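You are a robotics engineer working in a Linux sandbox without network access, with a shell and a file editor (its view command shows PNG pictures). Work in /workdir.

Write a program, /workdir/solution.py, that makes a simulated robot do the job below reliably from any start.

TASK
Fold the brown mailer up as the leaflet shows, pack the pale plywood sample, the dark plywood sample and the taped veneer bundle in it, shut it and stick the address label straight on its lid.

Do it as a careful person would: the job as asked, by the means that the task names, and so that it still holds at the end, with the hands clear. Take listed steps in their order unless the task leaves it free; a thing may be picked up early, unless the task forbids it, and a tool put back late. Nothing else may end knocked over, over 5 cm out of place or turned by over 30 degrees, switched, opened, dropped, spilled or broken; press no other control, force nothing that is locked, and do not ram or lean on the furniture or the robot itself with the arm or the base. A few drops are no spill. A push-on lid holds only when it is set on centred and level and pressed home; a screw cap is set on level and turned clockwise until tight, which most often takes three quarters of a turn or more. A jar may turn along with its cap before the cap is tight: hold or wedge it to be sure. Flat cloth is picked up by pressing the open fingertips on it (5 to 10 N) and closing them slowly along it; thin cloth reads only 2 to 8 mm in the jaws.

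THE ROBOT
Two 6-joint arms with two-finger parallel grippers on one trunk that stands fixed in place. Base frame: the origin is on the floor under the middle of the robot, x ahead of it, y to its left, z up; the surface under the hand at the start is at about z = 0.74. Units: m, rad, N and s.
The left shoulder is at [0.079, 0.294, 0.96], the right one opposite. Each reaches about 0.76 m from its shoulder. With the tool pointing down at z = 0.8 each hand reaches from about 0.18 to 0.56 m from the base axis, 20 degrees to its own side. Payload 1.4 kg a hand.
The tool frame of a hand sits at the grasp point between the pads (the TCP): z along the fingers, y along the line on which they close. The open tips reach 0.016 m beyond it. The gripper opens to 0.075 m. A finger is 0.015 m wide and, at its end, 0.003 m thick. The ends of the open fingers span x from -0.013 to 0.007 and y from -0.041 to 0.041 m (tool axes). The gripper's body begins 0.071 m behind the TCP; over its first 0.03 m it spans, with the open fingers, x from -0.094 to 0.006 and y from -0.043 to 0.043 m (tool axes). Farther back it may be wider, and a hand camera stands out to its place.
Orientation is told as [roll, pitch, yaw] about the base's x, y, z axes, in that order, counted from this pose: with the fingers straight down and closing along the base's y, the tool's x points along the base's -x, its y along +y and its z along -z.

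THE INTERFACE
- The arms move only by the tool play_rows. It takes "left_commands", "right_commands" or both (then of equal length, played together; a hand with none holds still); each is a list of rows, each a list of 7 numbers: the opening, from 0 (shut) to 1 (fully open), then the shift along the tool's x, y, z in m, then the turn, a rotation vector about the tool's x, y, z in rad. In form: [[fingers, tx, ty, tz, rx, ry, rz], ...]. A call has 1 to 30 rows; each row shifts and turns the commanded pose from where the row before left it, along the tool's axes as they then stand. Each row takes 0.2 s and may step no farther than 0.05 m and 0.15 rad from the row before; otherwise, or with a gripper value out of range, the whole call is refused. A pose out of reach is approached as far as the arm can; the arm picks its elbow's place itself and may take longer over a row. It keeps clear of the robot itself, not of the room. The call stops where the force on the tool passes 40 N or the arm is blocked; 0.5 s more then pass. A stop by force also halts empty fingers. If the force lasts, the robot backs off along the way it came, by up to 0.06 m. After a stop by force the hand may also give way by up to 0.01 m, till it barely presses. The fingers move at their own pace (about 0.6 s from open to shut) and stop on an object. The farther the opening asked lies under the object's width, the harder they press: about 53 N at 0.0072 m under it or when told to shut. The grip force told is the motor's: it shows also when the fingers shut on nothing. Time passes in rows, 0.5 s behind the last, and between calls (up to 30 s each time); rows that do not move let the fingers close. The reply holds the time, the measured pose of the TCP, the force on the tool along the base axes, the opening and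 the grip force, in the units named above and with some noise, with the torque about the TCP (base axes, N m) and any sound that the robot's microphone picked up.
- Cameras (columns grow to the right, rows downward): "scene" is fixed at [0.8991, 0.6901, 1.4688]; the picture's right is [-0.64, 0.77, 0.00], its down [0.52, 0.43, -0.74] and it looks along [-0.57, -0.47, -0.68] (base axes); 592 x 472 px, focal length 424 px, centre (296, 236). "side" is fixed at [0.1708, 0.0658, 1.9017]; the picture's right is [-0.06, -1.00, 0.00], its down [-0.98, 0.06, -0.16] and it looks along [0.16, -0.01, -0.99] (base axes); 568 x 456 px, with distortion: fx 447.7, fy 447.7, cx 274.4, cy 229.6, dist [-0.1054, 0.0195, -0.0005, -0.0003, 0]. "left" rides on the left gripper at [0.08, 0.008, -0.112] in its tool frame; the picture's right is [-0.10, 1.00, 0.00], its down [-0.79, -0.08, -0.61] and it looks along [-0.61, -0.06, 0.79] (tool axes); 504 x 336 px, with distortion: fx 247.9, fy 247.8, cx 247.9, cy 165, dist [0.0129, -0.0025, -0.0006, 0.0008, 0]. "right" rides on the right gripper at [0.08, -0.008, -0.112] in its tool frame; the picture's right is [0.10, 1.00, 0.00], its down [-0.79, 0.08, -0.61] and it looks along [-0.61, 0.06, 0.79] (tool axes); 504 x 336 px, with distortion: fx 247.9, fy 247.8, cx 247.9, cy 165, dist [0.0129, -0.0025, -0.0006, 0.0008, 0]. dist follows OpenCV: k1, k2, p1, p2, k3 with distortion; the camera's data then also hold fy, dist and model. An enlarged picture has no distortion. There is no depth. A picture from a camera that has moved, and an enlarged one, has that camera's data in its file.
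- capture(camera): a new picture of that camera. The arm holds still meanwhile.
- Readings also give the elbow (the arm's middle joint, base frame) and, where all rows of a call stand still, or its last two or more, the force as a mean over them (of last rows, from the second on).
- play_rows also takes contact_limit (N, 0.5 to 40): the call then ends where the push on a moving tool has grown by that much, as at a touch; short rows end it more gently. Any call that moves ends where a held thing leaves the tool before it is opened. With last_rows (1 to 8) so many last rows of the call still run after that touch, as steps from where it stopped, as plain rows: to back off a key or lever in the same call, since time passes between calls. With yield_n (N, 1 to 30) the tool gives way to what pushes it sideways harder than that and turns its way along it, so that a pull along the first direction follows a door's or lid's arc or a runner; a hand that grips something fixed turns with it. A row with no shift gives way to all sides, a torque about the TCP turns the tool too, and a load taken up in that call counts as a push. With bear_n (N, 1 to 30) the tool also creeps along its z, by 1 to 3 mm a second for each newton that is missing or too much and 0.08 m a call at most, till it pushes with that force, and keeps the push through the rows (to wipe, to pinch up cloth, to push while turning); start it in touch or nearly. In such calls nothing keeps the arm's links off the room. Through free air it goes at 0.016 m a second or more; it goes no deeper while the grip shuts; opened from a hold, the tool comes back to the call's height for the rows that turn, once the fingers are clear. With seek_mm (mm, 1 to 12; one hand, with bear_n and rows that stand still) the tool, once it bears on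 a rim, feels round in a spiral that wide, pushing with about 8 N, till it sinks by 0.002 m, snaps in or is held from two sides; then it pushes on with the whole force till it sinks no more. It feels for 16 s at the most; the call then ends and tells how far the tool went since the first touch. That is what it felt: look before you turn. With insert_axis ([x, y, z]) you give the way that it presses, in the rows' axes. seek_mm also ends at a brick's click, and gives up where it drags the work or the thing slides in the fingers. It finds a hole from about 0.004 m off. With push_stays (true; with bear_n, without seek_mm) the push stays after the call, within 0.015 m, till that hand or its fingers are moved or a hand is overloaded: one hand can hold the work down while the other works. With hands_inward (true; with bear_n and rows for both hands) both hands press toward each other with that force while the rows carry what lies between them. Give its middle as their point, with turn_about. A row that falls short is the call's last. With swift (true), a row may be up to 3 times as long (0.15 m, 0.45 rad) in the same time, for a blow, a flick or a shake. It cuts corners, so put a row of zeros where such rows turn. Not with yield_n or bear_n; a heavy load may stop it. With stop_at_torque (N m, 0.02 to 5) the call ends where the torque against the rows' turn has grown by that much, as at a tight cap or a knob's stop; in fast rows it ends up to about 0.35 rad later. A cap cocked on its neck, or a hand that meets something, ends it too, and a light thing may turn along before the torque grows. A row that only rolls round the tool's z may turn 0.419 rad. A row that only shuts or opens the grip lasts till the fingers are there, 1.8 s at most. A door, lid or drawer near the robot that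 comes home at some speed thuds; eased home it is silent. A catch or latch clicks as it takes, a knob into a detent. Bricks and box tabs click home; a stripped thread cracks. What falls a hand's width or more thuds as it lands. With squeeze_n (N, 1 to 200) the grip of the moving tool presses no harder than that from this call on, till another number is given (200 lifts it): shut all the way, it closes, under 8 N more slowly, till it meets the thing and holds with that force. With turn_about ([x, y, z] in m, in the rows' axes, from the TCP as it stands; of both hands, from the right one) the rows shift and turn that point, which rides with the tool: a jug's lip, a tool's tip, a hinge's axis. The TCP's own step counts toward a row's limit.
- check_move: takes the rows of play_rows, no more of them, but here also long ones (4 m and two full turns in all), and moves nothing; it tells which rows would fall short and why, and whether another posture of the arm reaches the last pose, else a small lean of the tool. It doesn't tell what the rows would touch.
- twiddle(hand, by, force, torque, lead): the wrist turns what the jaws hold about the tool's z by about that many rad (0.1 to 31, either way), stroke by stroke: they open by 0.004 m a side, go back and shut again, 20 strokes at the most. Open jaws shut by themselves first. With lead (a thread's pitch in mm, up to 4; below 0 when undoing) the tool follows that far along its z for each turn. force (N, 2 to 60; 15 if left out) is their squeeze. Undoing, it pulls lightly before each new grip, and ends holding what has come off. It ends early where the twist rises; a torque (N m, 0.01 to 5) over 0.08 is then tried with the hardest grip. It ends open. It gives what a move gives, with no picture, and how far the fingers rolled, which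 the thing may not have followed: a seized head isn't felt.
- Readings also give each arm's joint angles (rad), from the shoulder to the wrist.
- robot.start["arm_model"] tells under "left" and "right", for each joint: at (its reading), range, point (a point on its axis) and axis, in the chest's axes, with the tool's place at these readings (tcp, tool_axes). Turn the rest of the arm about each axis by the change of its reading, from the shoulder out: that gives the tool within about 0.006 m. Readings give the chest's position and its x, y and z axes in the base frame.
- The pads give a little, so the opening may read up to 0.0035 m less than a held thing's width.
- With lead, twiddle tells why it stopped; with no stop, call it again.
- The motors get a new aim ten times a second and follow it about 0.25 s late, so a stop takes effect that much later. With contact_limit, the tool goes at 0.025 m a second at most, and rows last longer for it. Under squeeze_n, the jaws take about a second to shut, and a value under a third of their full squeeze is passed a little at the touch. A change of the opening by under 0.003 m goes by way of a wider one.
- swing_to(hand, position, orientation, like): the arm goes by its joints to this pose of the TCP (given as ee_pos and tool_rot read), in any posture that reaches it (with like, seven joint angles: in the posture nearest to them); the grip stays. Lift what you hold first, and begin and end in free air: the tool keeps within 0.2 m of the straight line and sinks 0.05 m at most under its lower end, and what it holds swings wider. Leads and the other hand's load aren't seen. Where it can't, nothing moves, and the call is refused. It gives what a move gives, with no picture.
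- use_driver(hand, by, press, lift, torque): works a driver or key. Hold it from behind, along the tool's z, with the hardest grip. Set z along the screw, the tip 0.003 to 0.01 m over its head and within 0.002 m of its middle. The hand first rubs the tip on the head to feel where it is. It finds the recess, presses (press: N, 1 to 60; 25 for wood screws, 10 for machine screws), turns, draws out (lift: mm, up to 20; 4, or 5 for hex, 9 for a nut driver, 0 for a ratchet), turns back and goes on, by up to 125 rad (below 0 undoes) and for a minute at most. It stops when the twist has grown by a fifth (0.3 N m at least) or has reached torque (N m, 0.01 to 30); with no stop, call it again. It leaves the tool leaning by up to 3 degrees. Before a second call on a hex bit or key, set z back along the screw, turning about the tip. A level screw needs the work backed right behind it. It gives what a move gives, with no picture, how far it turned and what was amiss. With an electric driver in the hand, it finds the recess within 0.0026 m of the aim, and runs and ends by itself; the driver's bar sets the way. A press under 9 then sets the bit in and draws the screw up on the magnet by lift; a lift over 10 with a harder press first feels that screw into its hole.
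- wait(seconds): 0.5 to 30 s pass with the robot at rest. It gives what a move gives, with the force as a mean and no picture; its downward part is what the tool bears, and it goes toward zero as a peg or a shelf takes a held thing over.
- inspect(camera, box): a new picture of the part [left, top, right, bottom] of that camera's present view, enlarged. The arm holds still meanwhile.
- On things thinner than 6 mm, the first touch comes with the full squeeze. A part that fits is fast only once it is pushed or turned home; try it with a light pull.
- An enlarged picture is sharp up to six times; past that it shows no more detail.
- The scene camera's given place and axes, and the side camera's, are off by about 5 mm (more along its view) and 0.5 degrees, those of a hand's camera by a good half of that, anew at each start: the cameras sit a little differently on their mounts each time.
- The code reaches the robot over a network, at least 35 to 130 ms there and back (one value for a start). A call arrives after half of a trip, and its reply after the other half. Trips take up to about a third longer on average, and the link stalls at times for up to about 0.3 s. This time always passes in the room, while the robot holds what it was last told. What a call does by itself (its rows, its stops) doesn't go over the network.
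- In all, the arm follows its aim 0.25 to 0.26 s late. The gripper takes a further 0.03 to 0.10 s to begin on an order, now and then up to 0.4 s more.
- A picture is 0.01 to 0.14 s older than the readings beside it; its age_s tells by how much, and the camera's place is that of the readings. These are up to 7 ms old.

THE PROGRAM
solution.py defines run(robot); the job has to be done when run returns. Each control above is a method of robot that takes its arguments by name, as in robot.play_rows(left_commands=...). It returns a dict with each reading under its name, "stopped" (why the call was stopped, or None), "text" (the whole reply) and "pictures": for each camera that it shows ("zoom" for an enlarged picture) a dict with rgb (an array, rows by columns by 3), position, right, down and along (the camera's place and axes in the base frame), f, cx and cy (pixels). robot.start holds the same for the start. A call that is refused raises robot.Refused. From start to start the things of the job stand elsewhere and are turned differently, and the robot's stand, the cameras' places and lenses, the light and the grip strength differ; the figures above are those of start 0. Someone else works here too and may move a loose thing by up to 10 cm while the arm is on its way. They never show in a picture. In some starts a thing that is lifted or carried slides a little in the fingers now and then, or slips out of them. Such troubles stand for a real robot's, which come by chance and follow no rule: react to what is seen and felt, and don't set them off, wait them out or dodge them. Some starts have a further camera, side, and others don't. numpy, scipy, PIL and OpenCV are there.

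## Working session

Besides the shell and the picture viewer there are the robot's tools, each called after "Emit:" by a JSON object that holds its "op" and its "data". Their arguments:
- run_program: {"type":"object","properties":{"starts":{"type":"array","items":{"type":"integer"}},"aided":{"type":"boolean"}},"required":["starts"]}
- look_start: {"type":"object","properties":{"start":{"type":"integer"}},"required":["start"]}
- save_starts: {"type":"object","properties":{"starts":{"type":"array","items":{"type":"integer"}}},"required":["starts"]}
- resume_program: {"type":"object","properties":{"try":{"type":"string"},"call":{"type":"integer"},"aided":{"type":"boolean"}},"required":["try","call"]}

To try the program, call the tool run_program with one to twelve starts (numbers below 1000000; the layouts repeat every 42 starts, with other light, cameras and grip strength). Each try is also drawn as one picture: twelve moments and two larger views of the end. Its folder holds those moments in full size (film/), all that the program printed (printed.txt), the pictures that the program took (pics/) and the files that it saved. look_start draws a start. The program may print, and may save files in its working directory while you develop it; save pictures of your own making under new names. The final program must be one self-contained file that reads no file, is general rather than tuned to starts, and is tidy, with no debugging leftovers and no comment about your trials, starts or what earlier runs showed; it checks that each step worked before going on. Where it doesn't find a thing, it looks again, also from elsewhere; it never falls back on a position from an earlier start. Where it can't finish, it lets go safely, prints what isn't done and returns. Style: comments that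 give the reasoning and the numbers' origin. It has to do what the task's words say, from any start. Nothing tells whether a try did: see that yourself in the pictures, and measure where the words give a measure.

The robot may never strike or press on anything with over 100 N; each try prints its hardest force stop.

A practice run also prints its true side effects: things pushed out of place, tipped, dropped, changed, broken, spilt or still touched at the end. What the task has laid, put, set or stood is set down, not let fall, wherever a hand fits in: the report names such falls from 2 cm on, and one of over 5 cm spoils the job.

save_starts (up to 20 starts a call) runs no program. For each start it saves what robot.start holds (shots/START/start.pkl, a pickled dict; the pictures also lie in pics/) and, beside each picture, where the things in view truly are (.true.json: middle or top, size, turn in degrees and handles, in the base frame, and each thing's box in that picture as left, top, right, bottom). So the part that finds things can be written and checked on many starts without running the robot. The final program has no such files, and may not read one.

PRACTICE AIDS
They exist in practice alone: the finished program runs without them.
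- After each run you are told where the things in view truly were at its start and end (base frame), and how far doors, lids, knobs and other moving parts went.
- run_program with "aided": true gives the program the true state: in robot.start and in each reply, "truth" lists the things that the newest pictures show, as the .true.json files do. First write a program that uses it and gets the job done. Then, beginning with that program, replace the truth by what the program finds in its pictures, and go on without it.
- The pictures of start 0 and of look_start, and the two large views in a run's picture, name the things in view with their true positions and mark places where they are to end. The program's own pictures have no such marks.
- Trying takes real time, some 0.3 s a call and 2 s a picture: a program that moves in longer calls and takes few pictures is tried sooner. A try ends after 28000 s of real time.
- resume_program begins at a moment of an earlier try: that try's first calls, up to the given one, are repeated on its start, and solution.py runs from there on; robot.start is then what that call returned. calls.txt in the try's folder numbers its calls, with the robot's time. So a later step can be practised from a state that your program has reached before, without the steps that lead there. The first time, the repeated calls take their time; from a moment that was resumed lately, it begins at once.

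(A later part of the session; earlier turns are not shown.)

View /workdir/view/side_a.png

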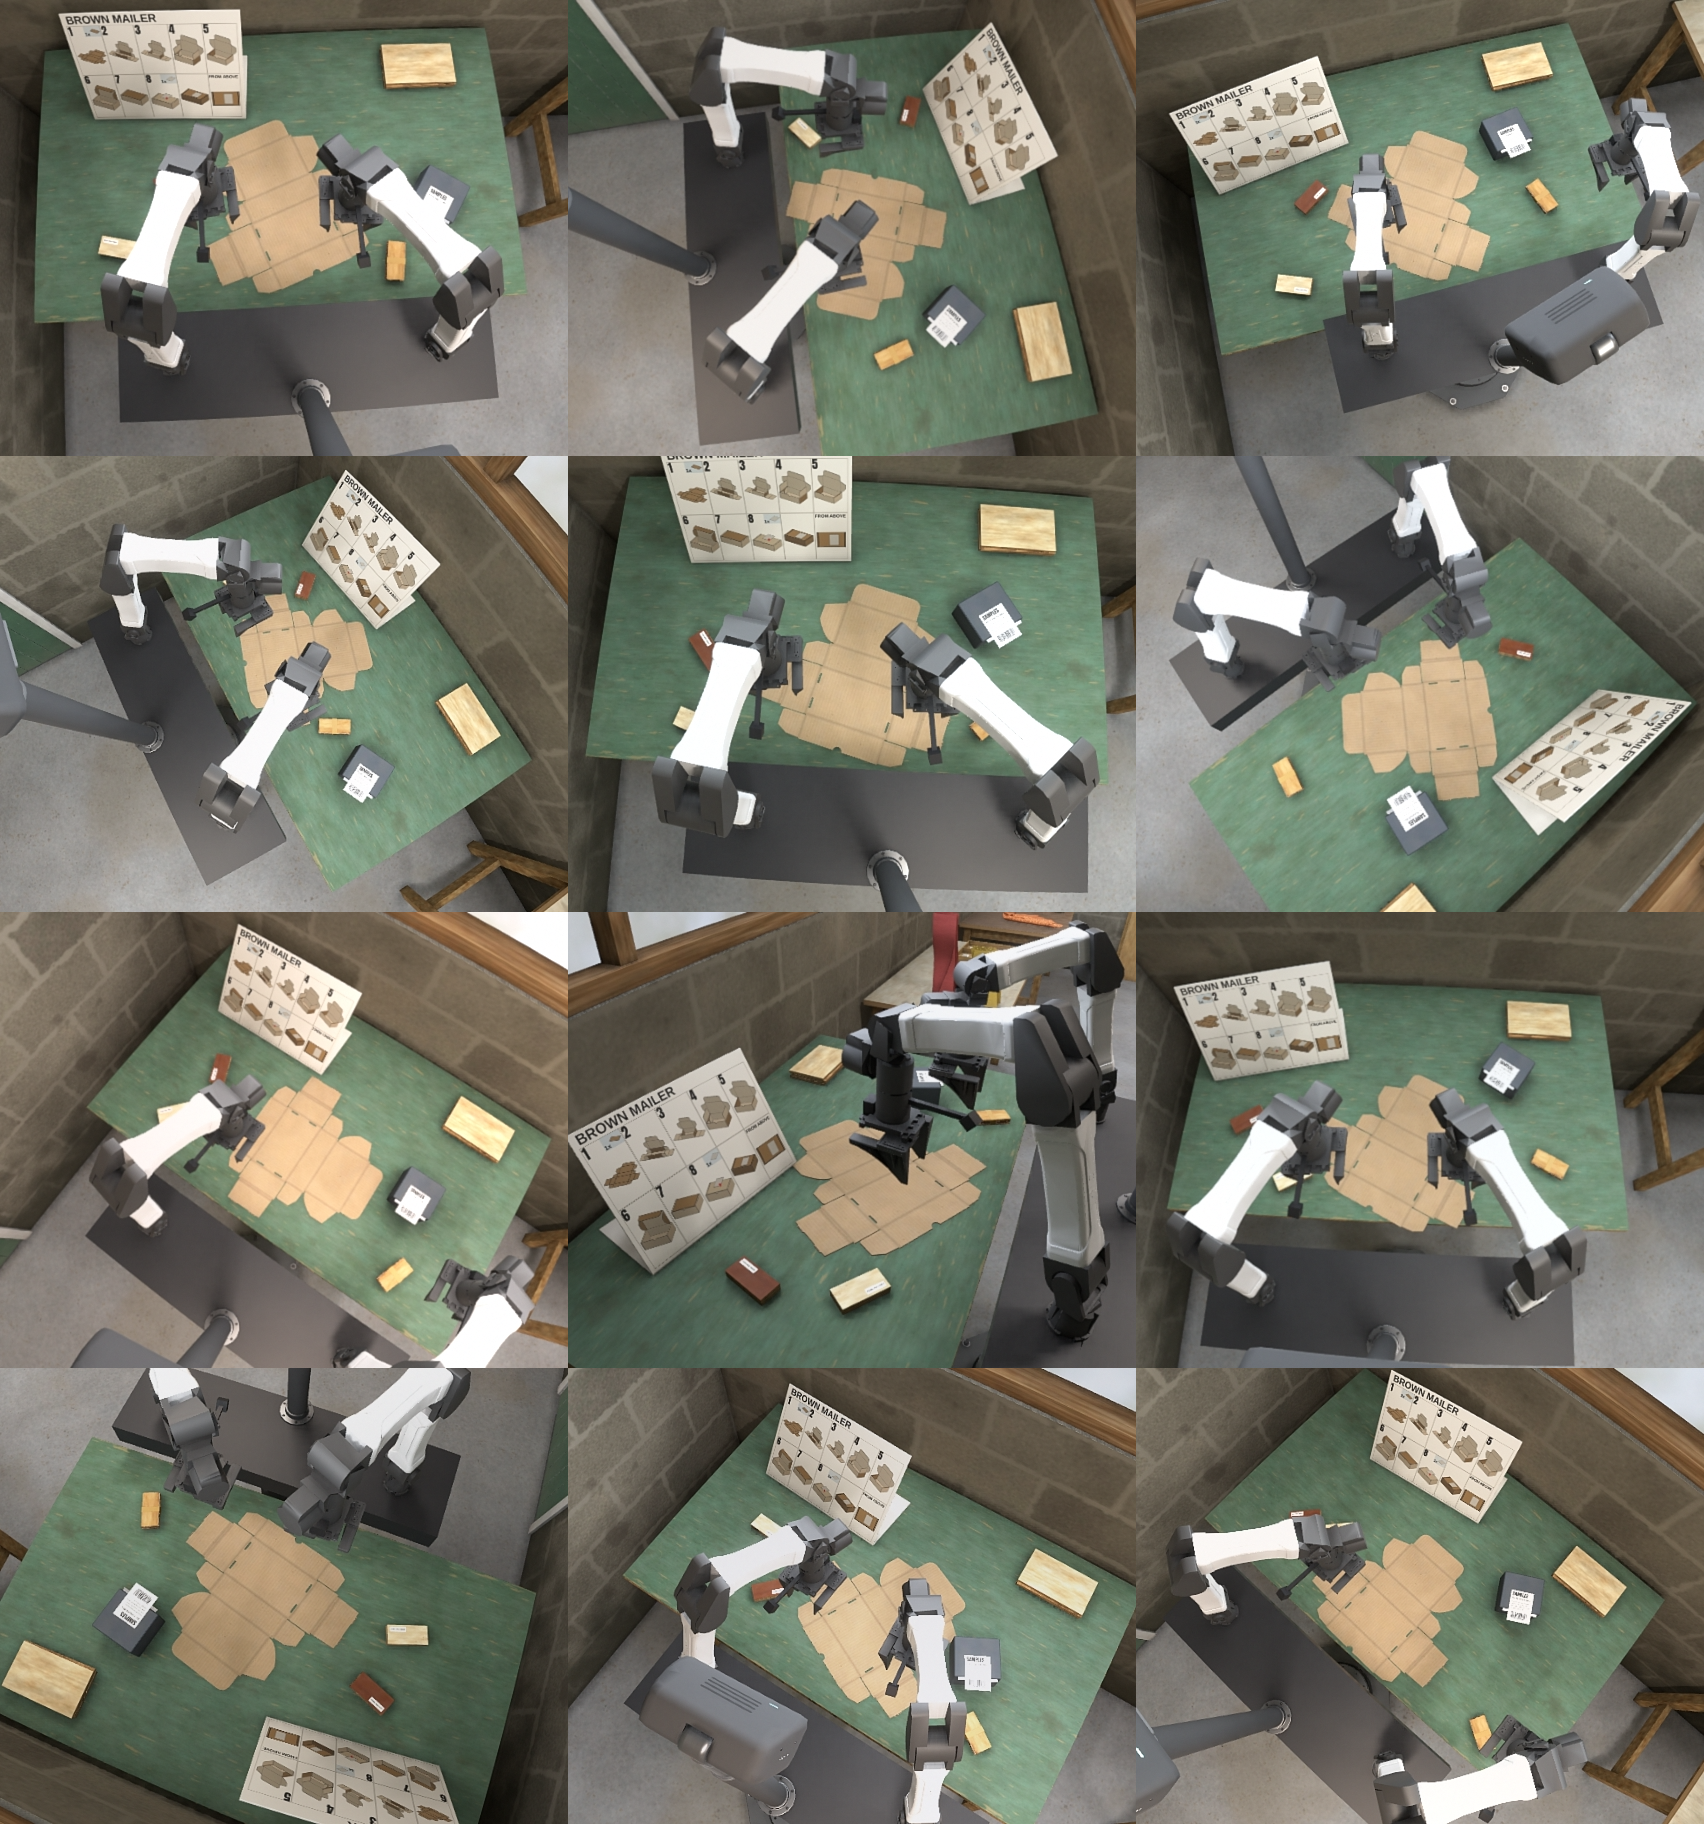

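View /workdir/view/scene_a.png

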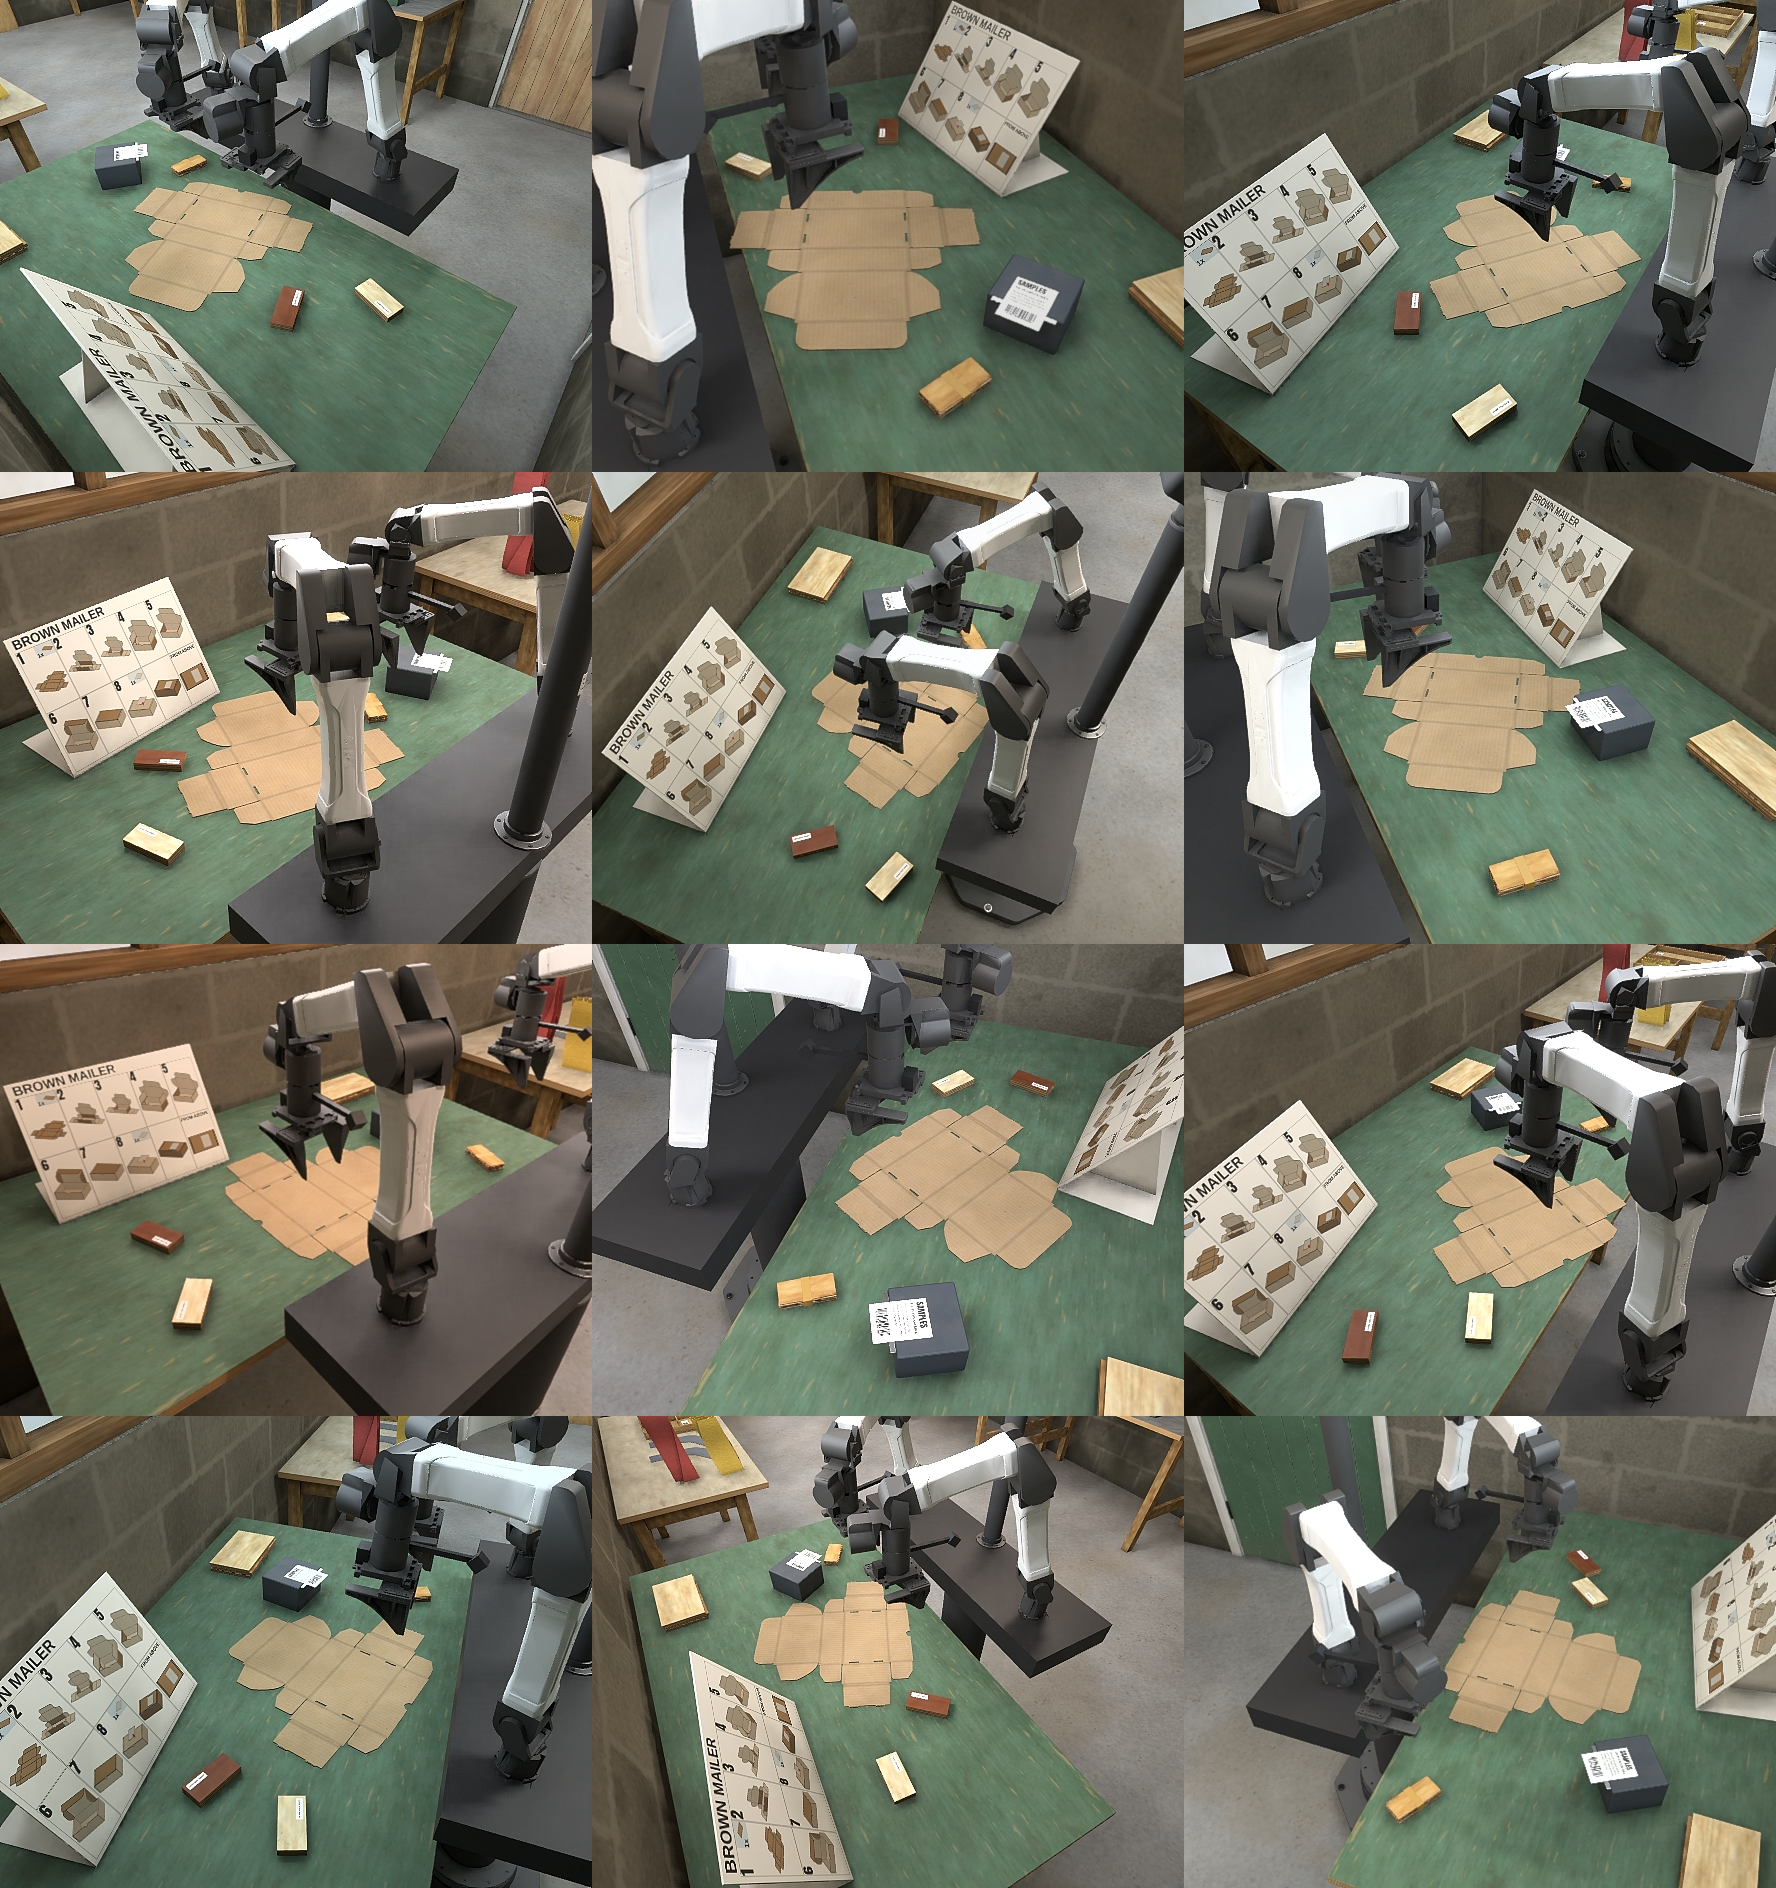

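Emit:
{"op": "run_program", "data": {"starts": [0], "aided": true}}

```text
start 0: the program ran to its end; ended at 1 s after 9 calls; force stops 0; side effects: none; picture: runs/004_start0/film.png
truly, at the start (base frame, m): brown mailer middle [0.357, -0.001, 0.741], turned -69.0 degrees; pale plywood sample middle [0.334, 0.464, 0.749], turned 77.0 degrees; brown mailer inside top [0.361, 0.001, 0.743], turned -69.0 degrees; dark plywood sample middle [0.476, 0.33, 0.749], turned -155.0 degrees; taped veneer bundle middle [0.26, -0.249, 0.749], turned -9.0 degrees; address label middle [0.382, -0.344, 0.815], turned -123.0 degrees; brown mailer right front ear middle [0.317, -0.152, 0.741], turned to -0.0 degrees (shut 90.0, open 0.0); brown mailer left wall top middle [0.297, 0.158, 0.741], turned to 0.0 degrees (shut 90.0, open 0.0); brown mailer left inner wall middle [0.285, 0.19, 0.741], turned to 0.0 degrees (shut 90.0, open 0.0); brown mailer left back ear middle [0.398, 0.151, 0.741], turned to 0.0 degrees (shut 90.0, open 0.0); brown mailer left outer wall middle [0.31, 0.126, 0.741], turned to 0.0 degrees (shut 90.0, open 0.0); brown mailer front wall middle [0.271, -0.034, 0.741], turned to 0.0 degrees (shut 90.0, open 0.0); brown mailer right outer wall middle [0.405, -0.127, 0.741], turned to 0.0 degrees (shut 90.0, open 0.0); brown mailer right wall top middle [0.418, -0.16, 0.741], turned to 0.0 degrees (shut 90.0, open 0.0); brown mailer left lid wing middle [0.49, 0.173, 0.741], turned to 0.0 degrees (shut 90.0, open 0.0); brown mailer right inner wall middle [0.43, -0.192, 0.741], turned to 0.0 degrees (shut 90.0, open 0.0)
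truly, at the end (base frame, m): brown mailer middle [0.357, -0.001, 0.741], turned -69.0 degrees; pale plywood sample middle [0.334, 0.464, 0.749], turned 77.0 degrees; brown mailer inside top [0.361, 0.001, 0.743], turned -69.0 degrees; dark plywood sample middle [0.476, 0.33, 0.749], turned -155.0 degrees; taped veneer bundle middle [0.26, -0.249, 0.749], turned -9.0 degrees; address label middle [0.382, -0.344, 0.815], turned -123.0 degrees; brown mailer right front ear middle [0.317, -0.152, 0.741], turned to -0.0 degrees (shut 90.0, open 0.0); brown mailer left wall top middle [0.297, 0.158, 0.741], turned to 0.0 degrees (shut 90.0, open 0.0); brown mailer left inner wall middle [0.285, 0.19, 0.741], turned to 0.0 degrees (shut 90.0, open 0.0); brown mailer left back ear middle [0.398, 0.151, 0.741], turned to 0.0 degrees (shut 90.0, open 0.0); brown mailer left outer wall middle [0.31, 0.126, 0.741], turned to 0.0 degrees (shut 90.0, open 0.0); brown mailer front wall middle [0.271, -0.034, 0.741], turned to 0.0 degrees (shut 90.0, open 0.0); brown mailer right outer wall middle [0.405, -0.127, 0.741], turned to 0.0 degrees (shut 90.0, open 0.0); brown mailer right wall top middle [0.418, -0.16, 0.741], turned to 0.0 degrees (shut 90.0, open 0.0); brown mailer left lid wing middle [0.49, 0.173, 0.741], turned to 0.0 degrees (shut 90.0, open 0.0); brown mailer right inner wall middle [0.43, -0.192, 0.741], turned to 0.0 degrees (shut 90.0, open 0.0)
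truly, parts that move: brown mailer right front ear turns from 90 (shut) to 0 (open) degrees: -0 at the start, -0 to -0 on the way, -0 at the end; brown mailer left wall top turns from 90 (shut) to 0 (open) degrees: 0 at the start, 0 to 0 on the way, 0 at the end; brown mailer left inner wall turns from 90 (shut) to 0 (open) degrees: 0 at the start, 0 to 0 on the way, 0 at the end; brown mailer left back ear turns from 90 (shut) to 0 (open) degrees: 0 at the start, 0 to 0 on the way, 0 at the end; brown mailer left outer wall turns from 90 (shut) to 0 (open) degrees: 0 at the start, 0 to 0 on the way, 0 at the end; brown mailer front wall turns from 90 (shut) to 0 (open) degrees: 0 at the start, 0 to 0 on the way, 0 at the end; brown mailer right outer wall turns from 90 (shut) to 0 (open) degrees: 0 at the start, 0 to 0 on the way, 0 at the end; brown mailer right wall top turns from 90 (shut) to 0 (open) degrees: 0 at the start, 0 to 0 on the way, 0 at the end
dict_keys(['stopped', 'text', '2.75 times; it has an f, cx and cy of its own', 'truth', 'pictures']) 2.75 times; it has an f, cx and cy of its own {'position': array([0.1708, 0.0658, 1.9017]), 'right': array([-0.0583, -0.9983,  0.    ]), 'down': array([-0.9848,  0.0575, -0.1639]), 'along': array([ 0.1636, -0.0096, -0.9865]), 'f': 1231.4, 'cx': 635.5, 'cy': 696.4, 'age_s': 0.092, 'rgb': (453, 568, 3)}
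dict_keys(['stopped', 'text', '5.50 times; it has an f, cx and cy of its own', 'truth', 'pictures']) 5.50 times; it has an f, cx and cy of its own {'position': array([0.1708, 0.0658, 1.9017]), 'right': array([-0.0583, -0.9983,  0.    ]), 'down': array([-0.9848,  0.0575, -0.1639]), 'along': array([ 0.1636, -0.0096, -0.9865]), 'f': 2460.7, 'cx': 1265.5, 'cy': 1264.3, 'age_s': 0.079, 'rgb': (453, 568, 3)}
dict_keys(['stopped', 'text', '5.48 times; it has an f, cx and cy of its own', 'truth', 'pictures']) 5.48 times; it has an f, cx and cy of its own {'position': array([0.1708, 0.0658, 1.9017]), 'right': array([-0.0583, -0.9983,  0.    ]), 'down': array([-0.9848,  0.0575, -0.1639]), 'along': array([ 0.1636, -0.0096, -0.9865]), 'f': 2454.3, 'cx': 703.1, 'cy': 1248.0, 'age_s': 0.056, 'rgb': (453, 568, 3)}
dict_keys(['stopped', 'text', '5.59 times; it has an f, cx and cy of its own', 'truth', 'pictures']) 5.59 times; it has an f, cx and cy of its own {'position': array([0.1708, 0.0658, 1.9017]), 'right': array([-0.0583, -0.9983,  0.    ]), 'down': array([-0.9848,  0.0575, -0.1639]), 'along': array([ 0.1636, -0.0096, -0.9865]), 'f': 2504.4, 'cx': 1244.6, 'cy': 1000.4, 'age_s': 0.063, 'rgb': (453, 568, 3)}
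dict_keys(['stopped', 'text', '5.54 times; it has an f, cx and cy of its own', 'truth', 'pictures']) 5.54 times; it has an f, cx and cy of its own {'position': array([0.1708, 0.0658, 1.9017]), 'right': array([-0.0583, -0.9983,  0.    ]), 'down': array([-0.9848,  0.0575, -0.1639]), 'along': array([ 0.1636, -0.0096, -0.9865]), 'f': 2482.4, 'cx': 704.2, 'cy': 983.8, 'age_s': 0.106, 'rgb': (453, 568, 3)}
dict_keys(['stopped', 'text', '2.36 times; it has an f, cx and cy of its own', 'truth', 'pictures']) 2.36 times; it has an f, cx and cy of its own {'position': array([0.1708, 0.0658, 1.9017]), 'right': array([-0.0583, -0.9983,  0.    ]), 'down': array([-0.9848,  0.0575, -0.1639]), 'along': array([ 0.1636, -0.0096, -0.9865]), 'f': 1055.5, 'cx': 246.3, 'cy': 285.6, 'age_s': 0.047, 'rgb': (453, 568, 3)}
```

```bash
cd /workdir; ls -R runs/004_start0; cat runs/004_start0/calls.txt; python3 - <<'E'
import cv2,numpy as np,glob
fs=sorted(glob.glob('runs/004_start0/pics/*zoom*.png'))
print(fs)
ims=[cv2.imread(f) for f in fs]
ims=[cv2.resize(i,(852,680),interpolation=cv2.INTER_CUBIC) for i in ims]
cv2.imwrite('view/leaf.png',np.vstack([np.hstack(ims[1:3]),np.hstack(ims[3:5])]))
cv2.imwrite('view/z2.png',np.vstack([np.hstack(ims[5:7]),np.hstack(ims[7:9])]))
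E
```

```text
runs/004_start0:
calls.txt
film
film.png
pics
printed.txt
solution.py

runs/004_start0/film:
00_0s.png
01_0s.png
02_0s.png
03_0s.png
04_0s.png
05_0s.png
06_1s.png
07_1s.png
08_1s.png
09_1s.png
10_1s.png
11_1s.png

runs/004_start0/pics:
000_left.json
000_left.png
000_right.json
000_right.png
000_scene.json
000_scene.png
000_side.json
000_side.png
001_zoom.json
001_zoom.png
002_zoom.json
002_zoom.png
003_zoom.json
003_zoom.png
004_zoom.json
004_zoom.png
005_zoom.json
005_zoom.png
006_zoom.json
006_zoom.png
007_zoom.json
007_zoom.png
008_zoom.json
008_zoom.png
009_zoom.json
009_zoom.png
1 0.1 s inspect
2 0.2 s inspect
3 0.3 s inspect
4 0.5 s inspect
5 0.6 s inspect
6 0.7 s inspect
7 0.8 s inspect
8 0.9 s inspect
9 1.1 s inspect
['runs/004_start0/pics/001_zoom.png', 'runs/004_start0/pics/002_zoom.png', 'runs/004_start0/pics/003_zoom.png', 'runs/004_start0/pics/004_zoom.png', 'runs/004_start0/pics/005_zoom.png', 'runs/004_start0/pics/006_zoom.png', 'runs/004_start0/pics/007_zoom.png', 'runs/004_start0/pics/008_zoom.png', 'runs/004_start0/pics/009_zoom.png']
```

View /workdir/view/leaf.png

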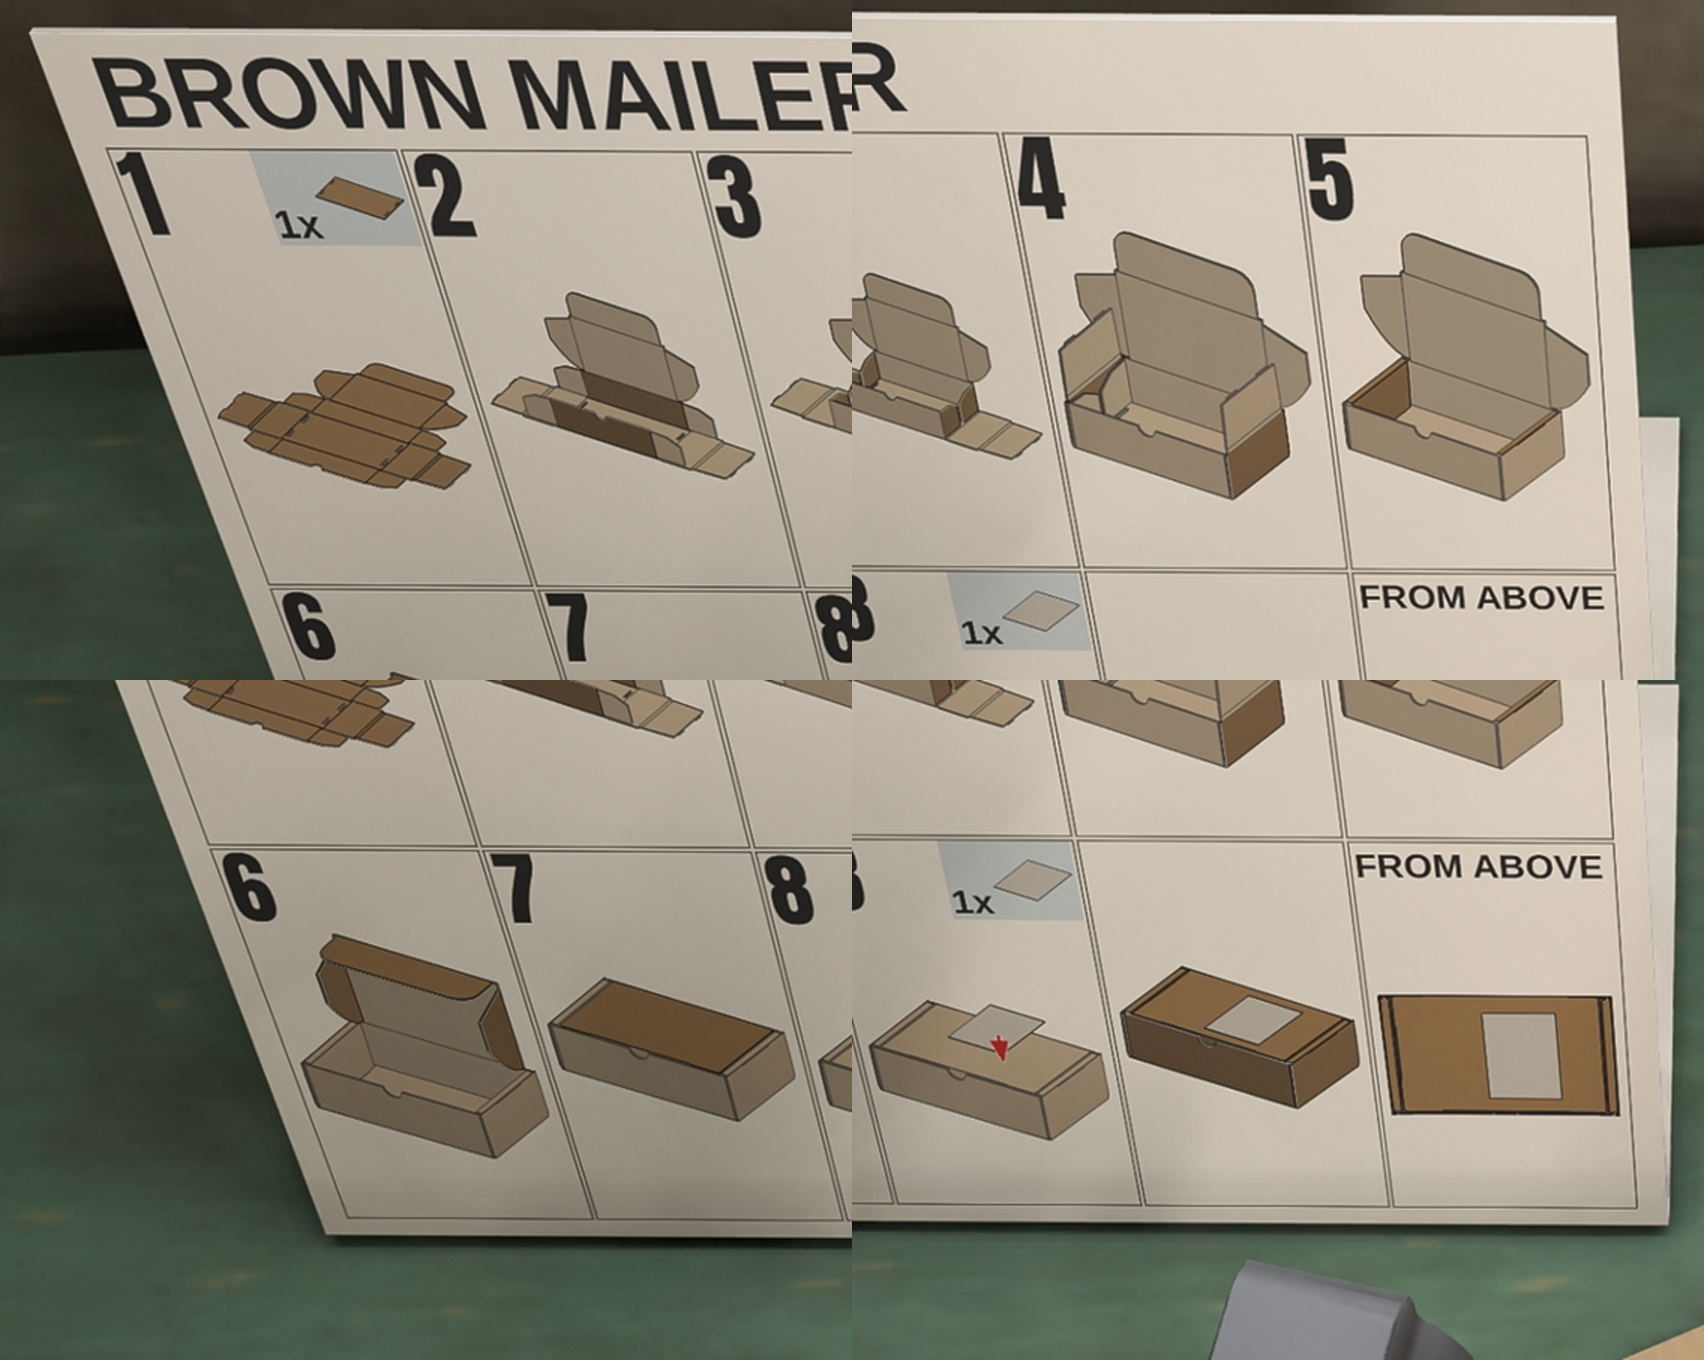

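View /workdir/view/z2.png

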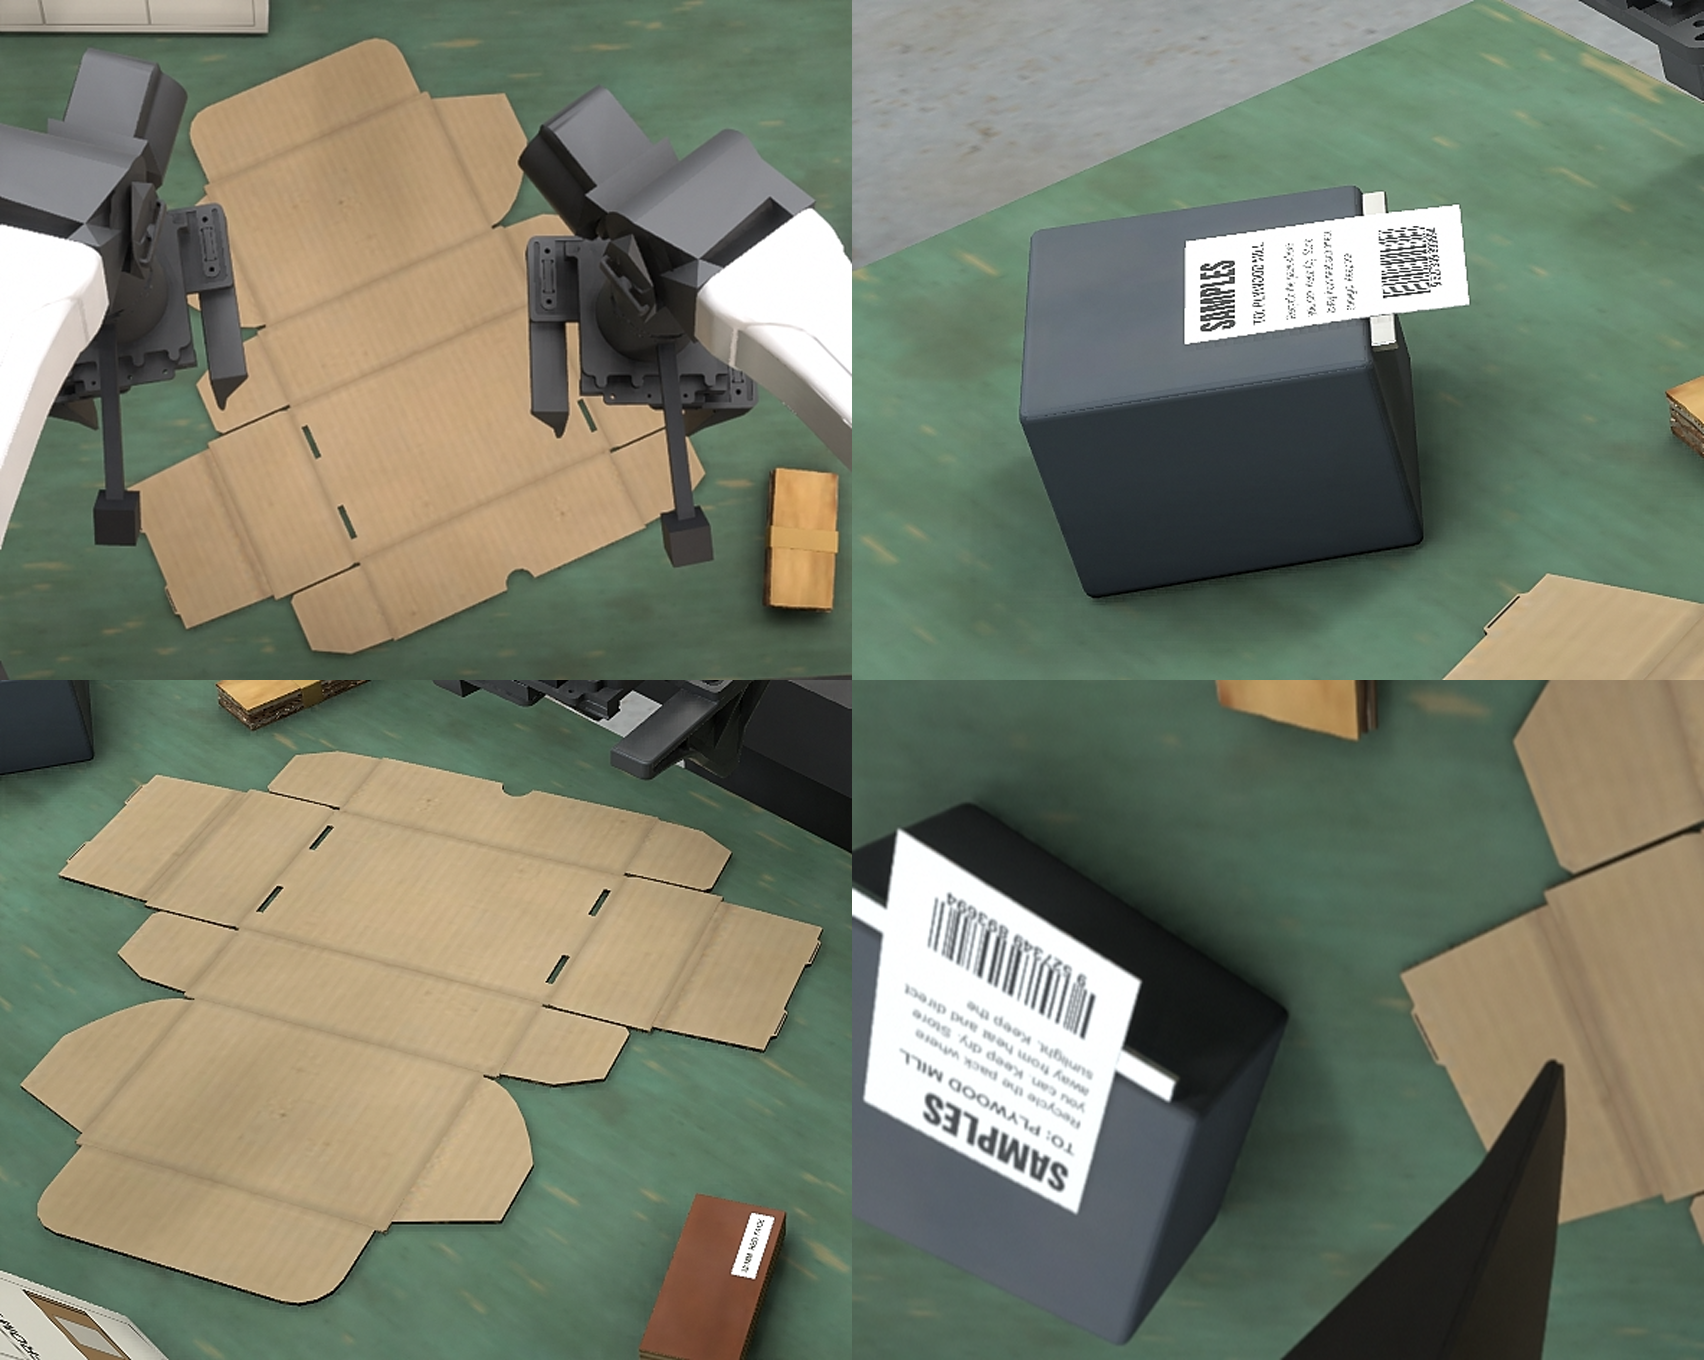

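```bash
cd /workdir; pip list 2>/dev/null; which gcc g++ cc; cat > tools/parts.py <<'E'
import json,glob,os,pickle,numpy as np,collections
D=collections.defaultdict(list)
for s in list(range(42)):
    th={}
    for f in glob.glob(f'shots/{s}/pics/*.true.json'):
        for t in json.load(open(f))['things']: th[t['name']]=t
    m=th['brown mailer']; c=np.array(m['centre']); 
    ax=np.array(th['brown mailer front wall']['axis']) if 'brown mailer front wall' in th else None
    y=np.radians(m['yaw'])
    R=np.array([[np.cos(y),-np.sin(y),0],[np.sin(y),np.cos(y),0],[0,0,1]])
    for n,t in th.items():
        if 'moves' in t:
            D[n].append(np.r_[R.T@(np.array(t['centre'])-c),R.T@(np.array(t['pivot'])-c),R.T@np.array(t['axis']),R.T@(np.array(t['handles'][0])-c) if 'handles' in t else [0,0,0]])
        if n=='brown mailer inside': D[n].append(np.r_[R.T@(np.array(t['top'])-c)])
np.set_printoptions(precision=4,suppress=True,linewidth=200)
for n,v in sorted(D.items()): print(n,len(v),np.mean(v,0))
E
python3 tools/parts.py; cat shots/6/pics/000_scene.true.json | python3 -c "
import json,sys
for t in json.load(sys.stdin)['things']: print(t)"; grep -h -o '"name": "[^"]*"' shots/*/pics/*.true.json | sort | uniq -c
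```

```text
brown mailer back wall 27 [-0.0001  0.0932  0.     -0.0001  0.0615  0.      0.9998 -0.0002  0.      0.      0.      0.    ]
brown mailer front wall 35 [-0.     -0.0928  0.     -0.     -0.0615  0.     -0.9998 -0.0002  0.      0.      0.      0.    ]
brown mailer inside 42 [-0.0001  0.004   0.002 ]
brown mailer left back ear 20 [-0.1274  0.0918  0.     -0.1002  0.0939  0.      0.0003  0.9992  0.     -0.1495  0.0877  0.    ]
brown mailer left front ear 33 [-0.1273 -0.0917  0.     -0.0999 -0.0938  0.     -0.0009  0.9995  0.     -0.1494 -0.0879  0.    ]
brown mailer left inner wall 31 [-0.2042 -0.0002  0.     -0.1731 -0.0003  0.     -0.0009  0.9997  0.     -0.2274 -0.0004  0.    ]
brown mailer left lid wing 10 [-0.115   0.1859  0.     -0.0917  0.1831  0.      0.0036  0.9996  0.     -0.1375  0.1988  0.    ]
brown mailer left outer wall 32 [-0.135  -0.      0.     -0.1034 -0.0001  0.     -0.0003  0.9993  0.      0.      0.      0.    ]
brown mailer left wall top 33 [-0.17   -0.0001  0.     -0.1663 -0.0002  0.     -0.0004  0.9997  0.      0.      0.      0.    ]
brown mailer lid 8 [ 0.0006  0.1846  0.      0.0004  0.1243  0.      1.0007 -0.0034  0.      0.      0.      0.    ]
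brown mailer right back ear 25 [ 0.1275  0.0916  0.      0.0999  0.0938  0.     -0.0001 -1.0001  0.      0.1494  0.0878  0.    ]
brown mailer right front ear 35 [ 0.1272 -0.0917  0.      0.0998 -0.0938  0.     -0.0004 -0.9999  0.      0.1493 -0.0879  0.    ]
brown mailer right inner wall 31 [ 0.2042  0.      0.      0.1731  0.0001  0.     -0.0007 -0.9999  0.      0.2274  0.      0.    ]
brown mailer right lid wing 12 [ 0.1157  0.1854  0.      0.0923  0.1827  0.     -0.0022 -1.0003  0.      0.1383  0.1982  0.    ]
brown mailer right outer wall 37 [ 0.135   0.0001  0.      0.1032  0.0001  0.     -0.     -0.9999  0.      0.      0.      0.    ]
brown mailer right wall top 35 [ 0.17    0.0001  0.      0.1663  0.0002  0.      0.0002 -1.      0.      0.      0.      0.    ]
brown mailer tuck flap 5 [ 0.0012  0.2723  0.      0.0014  0.2442  0.      1.0015 -0.0057  0.      0.0014  0.2924  0.    ]
{'name': 'brown mailer', 'centre': [0.47, 0.152, 0.741], 'size': [0.206, 0.123, 0.003], 'yaw': -179.0, 'tilt': 0, 'foot_top_z': [0.74, 0.743], 'box': [254, 229, 355, 292]}
{'name': 'pale plywood sample', 'centre': [0.347, 0.494, 0.749], 'size': [0.1, 0.048, 0.018], 'yaw': 139.0, 'tilt': 0, 'foot_top_z': [0.74, 0.758], 'box': [172, 334, 213, 386]}
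{'name': 'brown mailer inside', 'top': [0.47, 0.148, 0.743], 'size': [0.162, 0.096], 'yaw': -179.0}
{'name': 'dark plywood sample', 'centre': [0.55, 0.467, 0.749], 'size': [0.1, 0.048, 0.018], 'yaw': -157.0, 'tilt': 0, 'foot_top_z': [0.74, 0.758], 'box': [130, 276, 185, 311]}
{'name': 'taped veneer bundle', 'centre': [0.325, -0.322, 0.749], 'size': [0.101, 0.048, 0.018], 'yaw': 160.0, 'tilt': 0, 'foot_top_z': [0.74, 0.758], 'box': [465, 201, 505, 228]}
{'name': 'address label', 'centre': [0.508, -0.25, 0.815], 'size': [0.066, 0.09, 0.0], 'yaw': -90.0, 'tilt': 0, 'foot_top_z': [0.814, 0.816]}
{'name': 'brown mailer right front ear', 'centre': [0.341, 0.241, 0.741], 'handles': [[0.319, 0.237, 0.741]], 'moves': 'turns', 'axis': [-0.02, 1.0, 0.0], 'pivot': [0.368, 0.244, 0.741], 'now': -0.0, 'shut_open': [90.0, 0.0], 'box': [288, 292, 327, 316]}
{'name': 'brown mailer right wall top', 'centre': [0.3, 0.149, 0.741], 'moves': 'turns', 'axis': [-0.02, 1.0, 0.0], 'pivot': [0.304, 0.149, 0.741], 'now': 0.0, 'shut_open': [90.0, 0.0], 'box': [334, 288, 367, 309]}
{'name': 'brown mailer right outer wall', 'centre': [0.335, 0.149, 0.741], 'moves': 'turns', 'axis': [-0.02, 1.0, 0.0], 'pivot': [0.367, 0.15, 0.741], 'now': 0.0, 'shut_open': [90.0, 0.0], 'box': [312, 269, 368, 309]}
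{'name': 'brown mailer right inner wall', 'centre': [0.266, 0.148, 0.741], 'handles': [[0.243, 0.148, 0.741]], 'moves': 'turns', 'axis': [-0.02, 1.0, 0.0], 'pivot': [0.297, 0.149, 0.741], 'now': 0.0, 'shut_open': [90.0, 0.0], 'box': [336, 291, 369, 322]}
{'name': 'brown mailer front wall', 'centre': [0.468, 0.245, 0.741], 'moves': 'turns', 'axis': [1.0, 0.02, 0.0], 'pivot': [0.469, 0.213, 0.741], 'now': 0.0, 'shut_open': [90.0, 0.0], 'box': [232, 248, 311, 305]}
{'name': 'brown mailer right back ear', 'centre': [0.344, 0.058, 0.741], 'handles': [[0.322, 0.061, 0.741]], 'moves': 'turns', 'axis': [-0.02, 1.0, 0.0], 'pivot': [0.372, 0.056, 0.741], 'now': 0.0, 'shut_open': [90.0, 0.0], 'box': [355, 258, 376, 276]}
{'name': 'brown mailer back wall', 'centre': [0.472, 0.059, 0.741], 'moves': 'turns', 'axis': [-1.0, -0.02, 0.0], 'pivot': [0.471, 0.09, 0.741], 'now': -0.0, 'shut_open': [90.0, 0.0], 'box': [297, 220, 374, 268]}
{'name': 'label feeder', 'centre': [0.546, -0.25, 0.777], 'size': [0.12, 0.118, 0.075], 'yaw': -90.0, 'tilt': 0, 'foot_top_z': [0.74, 0.815], 'box': [370, 164, 381, 196]}
{'name': 'brown mailer right lid wing', 'centre': [0.358, -0.036, 0.741], 'handles': [[0.336, -0.049, 0.741]], 'moves': 'turns', 'axis': [-0.02, 1.0, 0.0], 'pivot': [0.382, -0.033, 0.741], 'now': 0.0, 'shut_open': [90.0, 0.0]}
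{'name': 'brown mailer left front ear', 'centre': [0.596, 0.246, 0.741], 'handles': [[0.618, 0.242, 0.741]], 'moves': 'turns', 'axis': [0.02, -1.0, 0.0], 'pivot': [0.568, 0.247, 0.741], 'now': -0.0, 'shut_open': [90.0, 0.0], 'box': [225, 238, 253, 257]}
    184 "name": "address label"
    116 "name": "brown mailer back wall"
    156 "name": "brown mailer front wall"
    184 "name": "brown mailer inside"
     88 "name": "brown mailer left back ear"
    136 "name": "brown mailer left front ear"
    132 "name": "brown mailer left inner wall"
     44 "name": "brown mailer left lid wing"
    136 "name": "brown mailer left outer wall"
    140 "name": "brown mailer left wall top"
     40 "name": "brown mailer lid"
    108 "name": "brown mailer right back ear"
    156 "name": "brown mailer right front ear"
    140 "name": "brown mailer right inner wall"
     56 "name": "brown mailer right lid wing"
    164 "name": "brown mailer right outer wall"
    156 "name": "brown mailer right wall top"
     28 "name": "brown mailer tuck flap"
    184 "name": "brown mailer"
    184 "name": "dark plywood sample"
     28 "name": "label feeder"
    184 "name": "pale plywood sample"
    184 "name": "taped veneer bundle"which: no gcc in (/usr/local/sbin:/usr/local/bin:/usr/sbin:/usr/bin:/sbin:/bin)
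which: no g++ in (/usr/local/sbin:/usr/local/bin:/usr/sbin:/usr/bin:/sbin:/bin)
which: no cc in (/usr/local/sbin:/usr/local/bin:/usr/sbin:/usr/bin:/sbin:/bin)
```

Emit:
{"op": "look_start", "data": {"start": 6}}

```text
t: 0.0
left_ee_pos: [0.3125, 0.24, 0.9551]
left_tool_rot: [-0.007, 0.0, 0.0]
left_force: [-0.4, -0.7, 0.1]
left_wrist_torque: [-0.01, 0.0, -0.02]
left_opening: 0.0749
left_grasp_force: 0.1
left_joint angles: [0.195, 0.119, 0.0, 1.798, 1.223, 1.564, 0.197]
left_elbow: [0.1094, 0.2866, 1.2233]
right_ee_pos: [0.2959, -0.4047, 0.9529]
right_tool_rot: [-0.009, 0.009, -0.002]
right_force: [0.7, -0.6, -0.2]
right_wrist_torque: [0.0, -0.01, 0.03]
right_opening: 0.0748
right_grasp_force: 0.1
right_joint angles: [-0.351, 0.112, 0.0, 1.815, 1.218, 1.581, -0.351]
right_elbow: [0.1056, -0.3163, 1.222]
chest position: [-0.0, -0.0001, 0.96]
chest axes: [[1.0, -0.0004, 0.0], [0.0004, 1.0, 0.0], [0.0, 0.0, 1.0]]
pictures: runs/005_start6/pics/000_scene.png, runs/005_start6/pics/000_right.png, runs/005_start6/pics/000_left.png, runs/005_start6/pics/000_side.png
```

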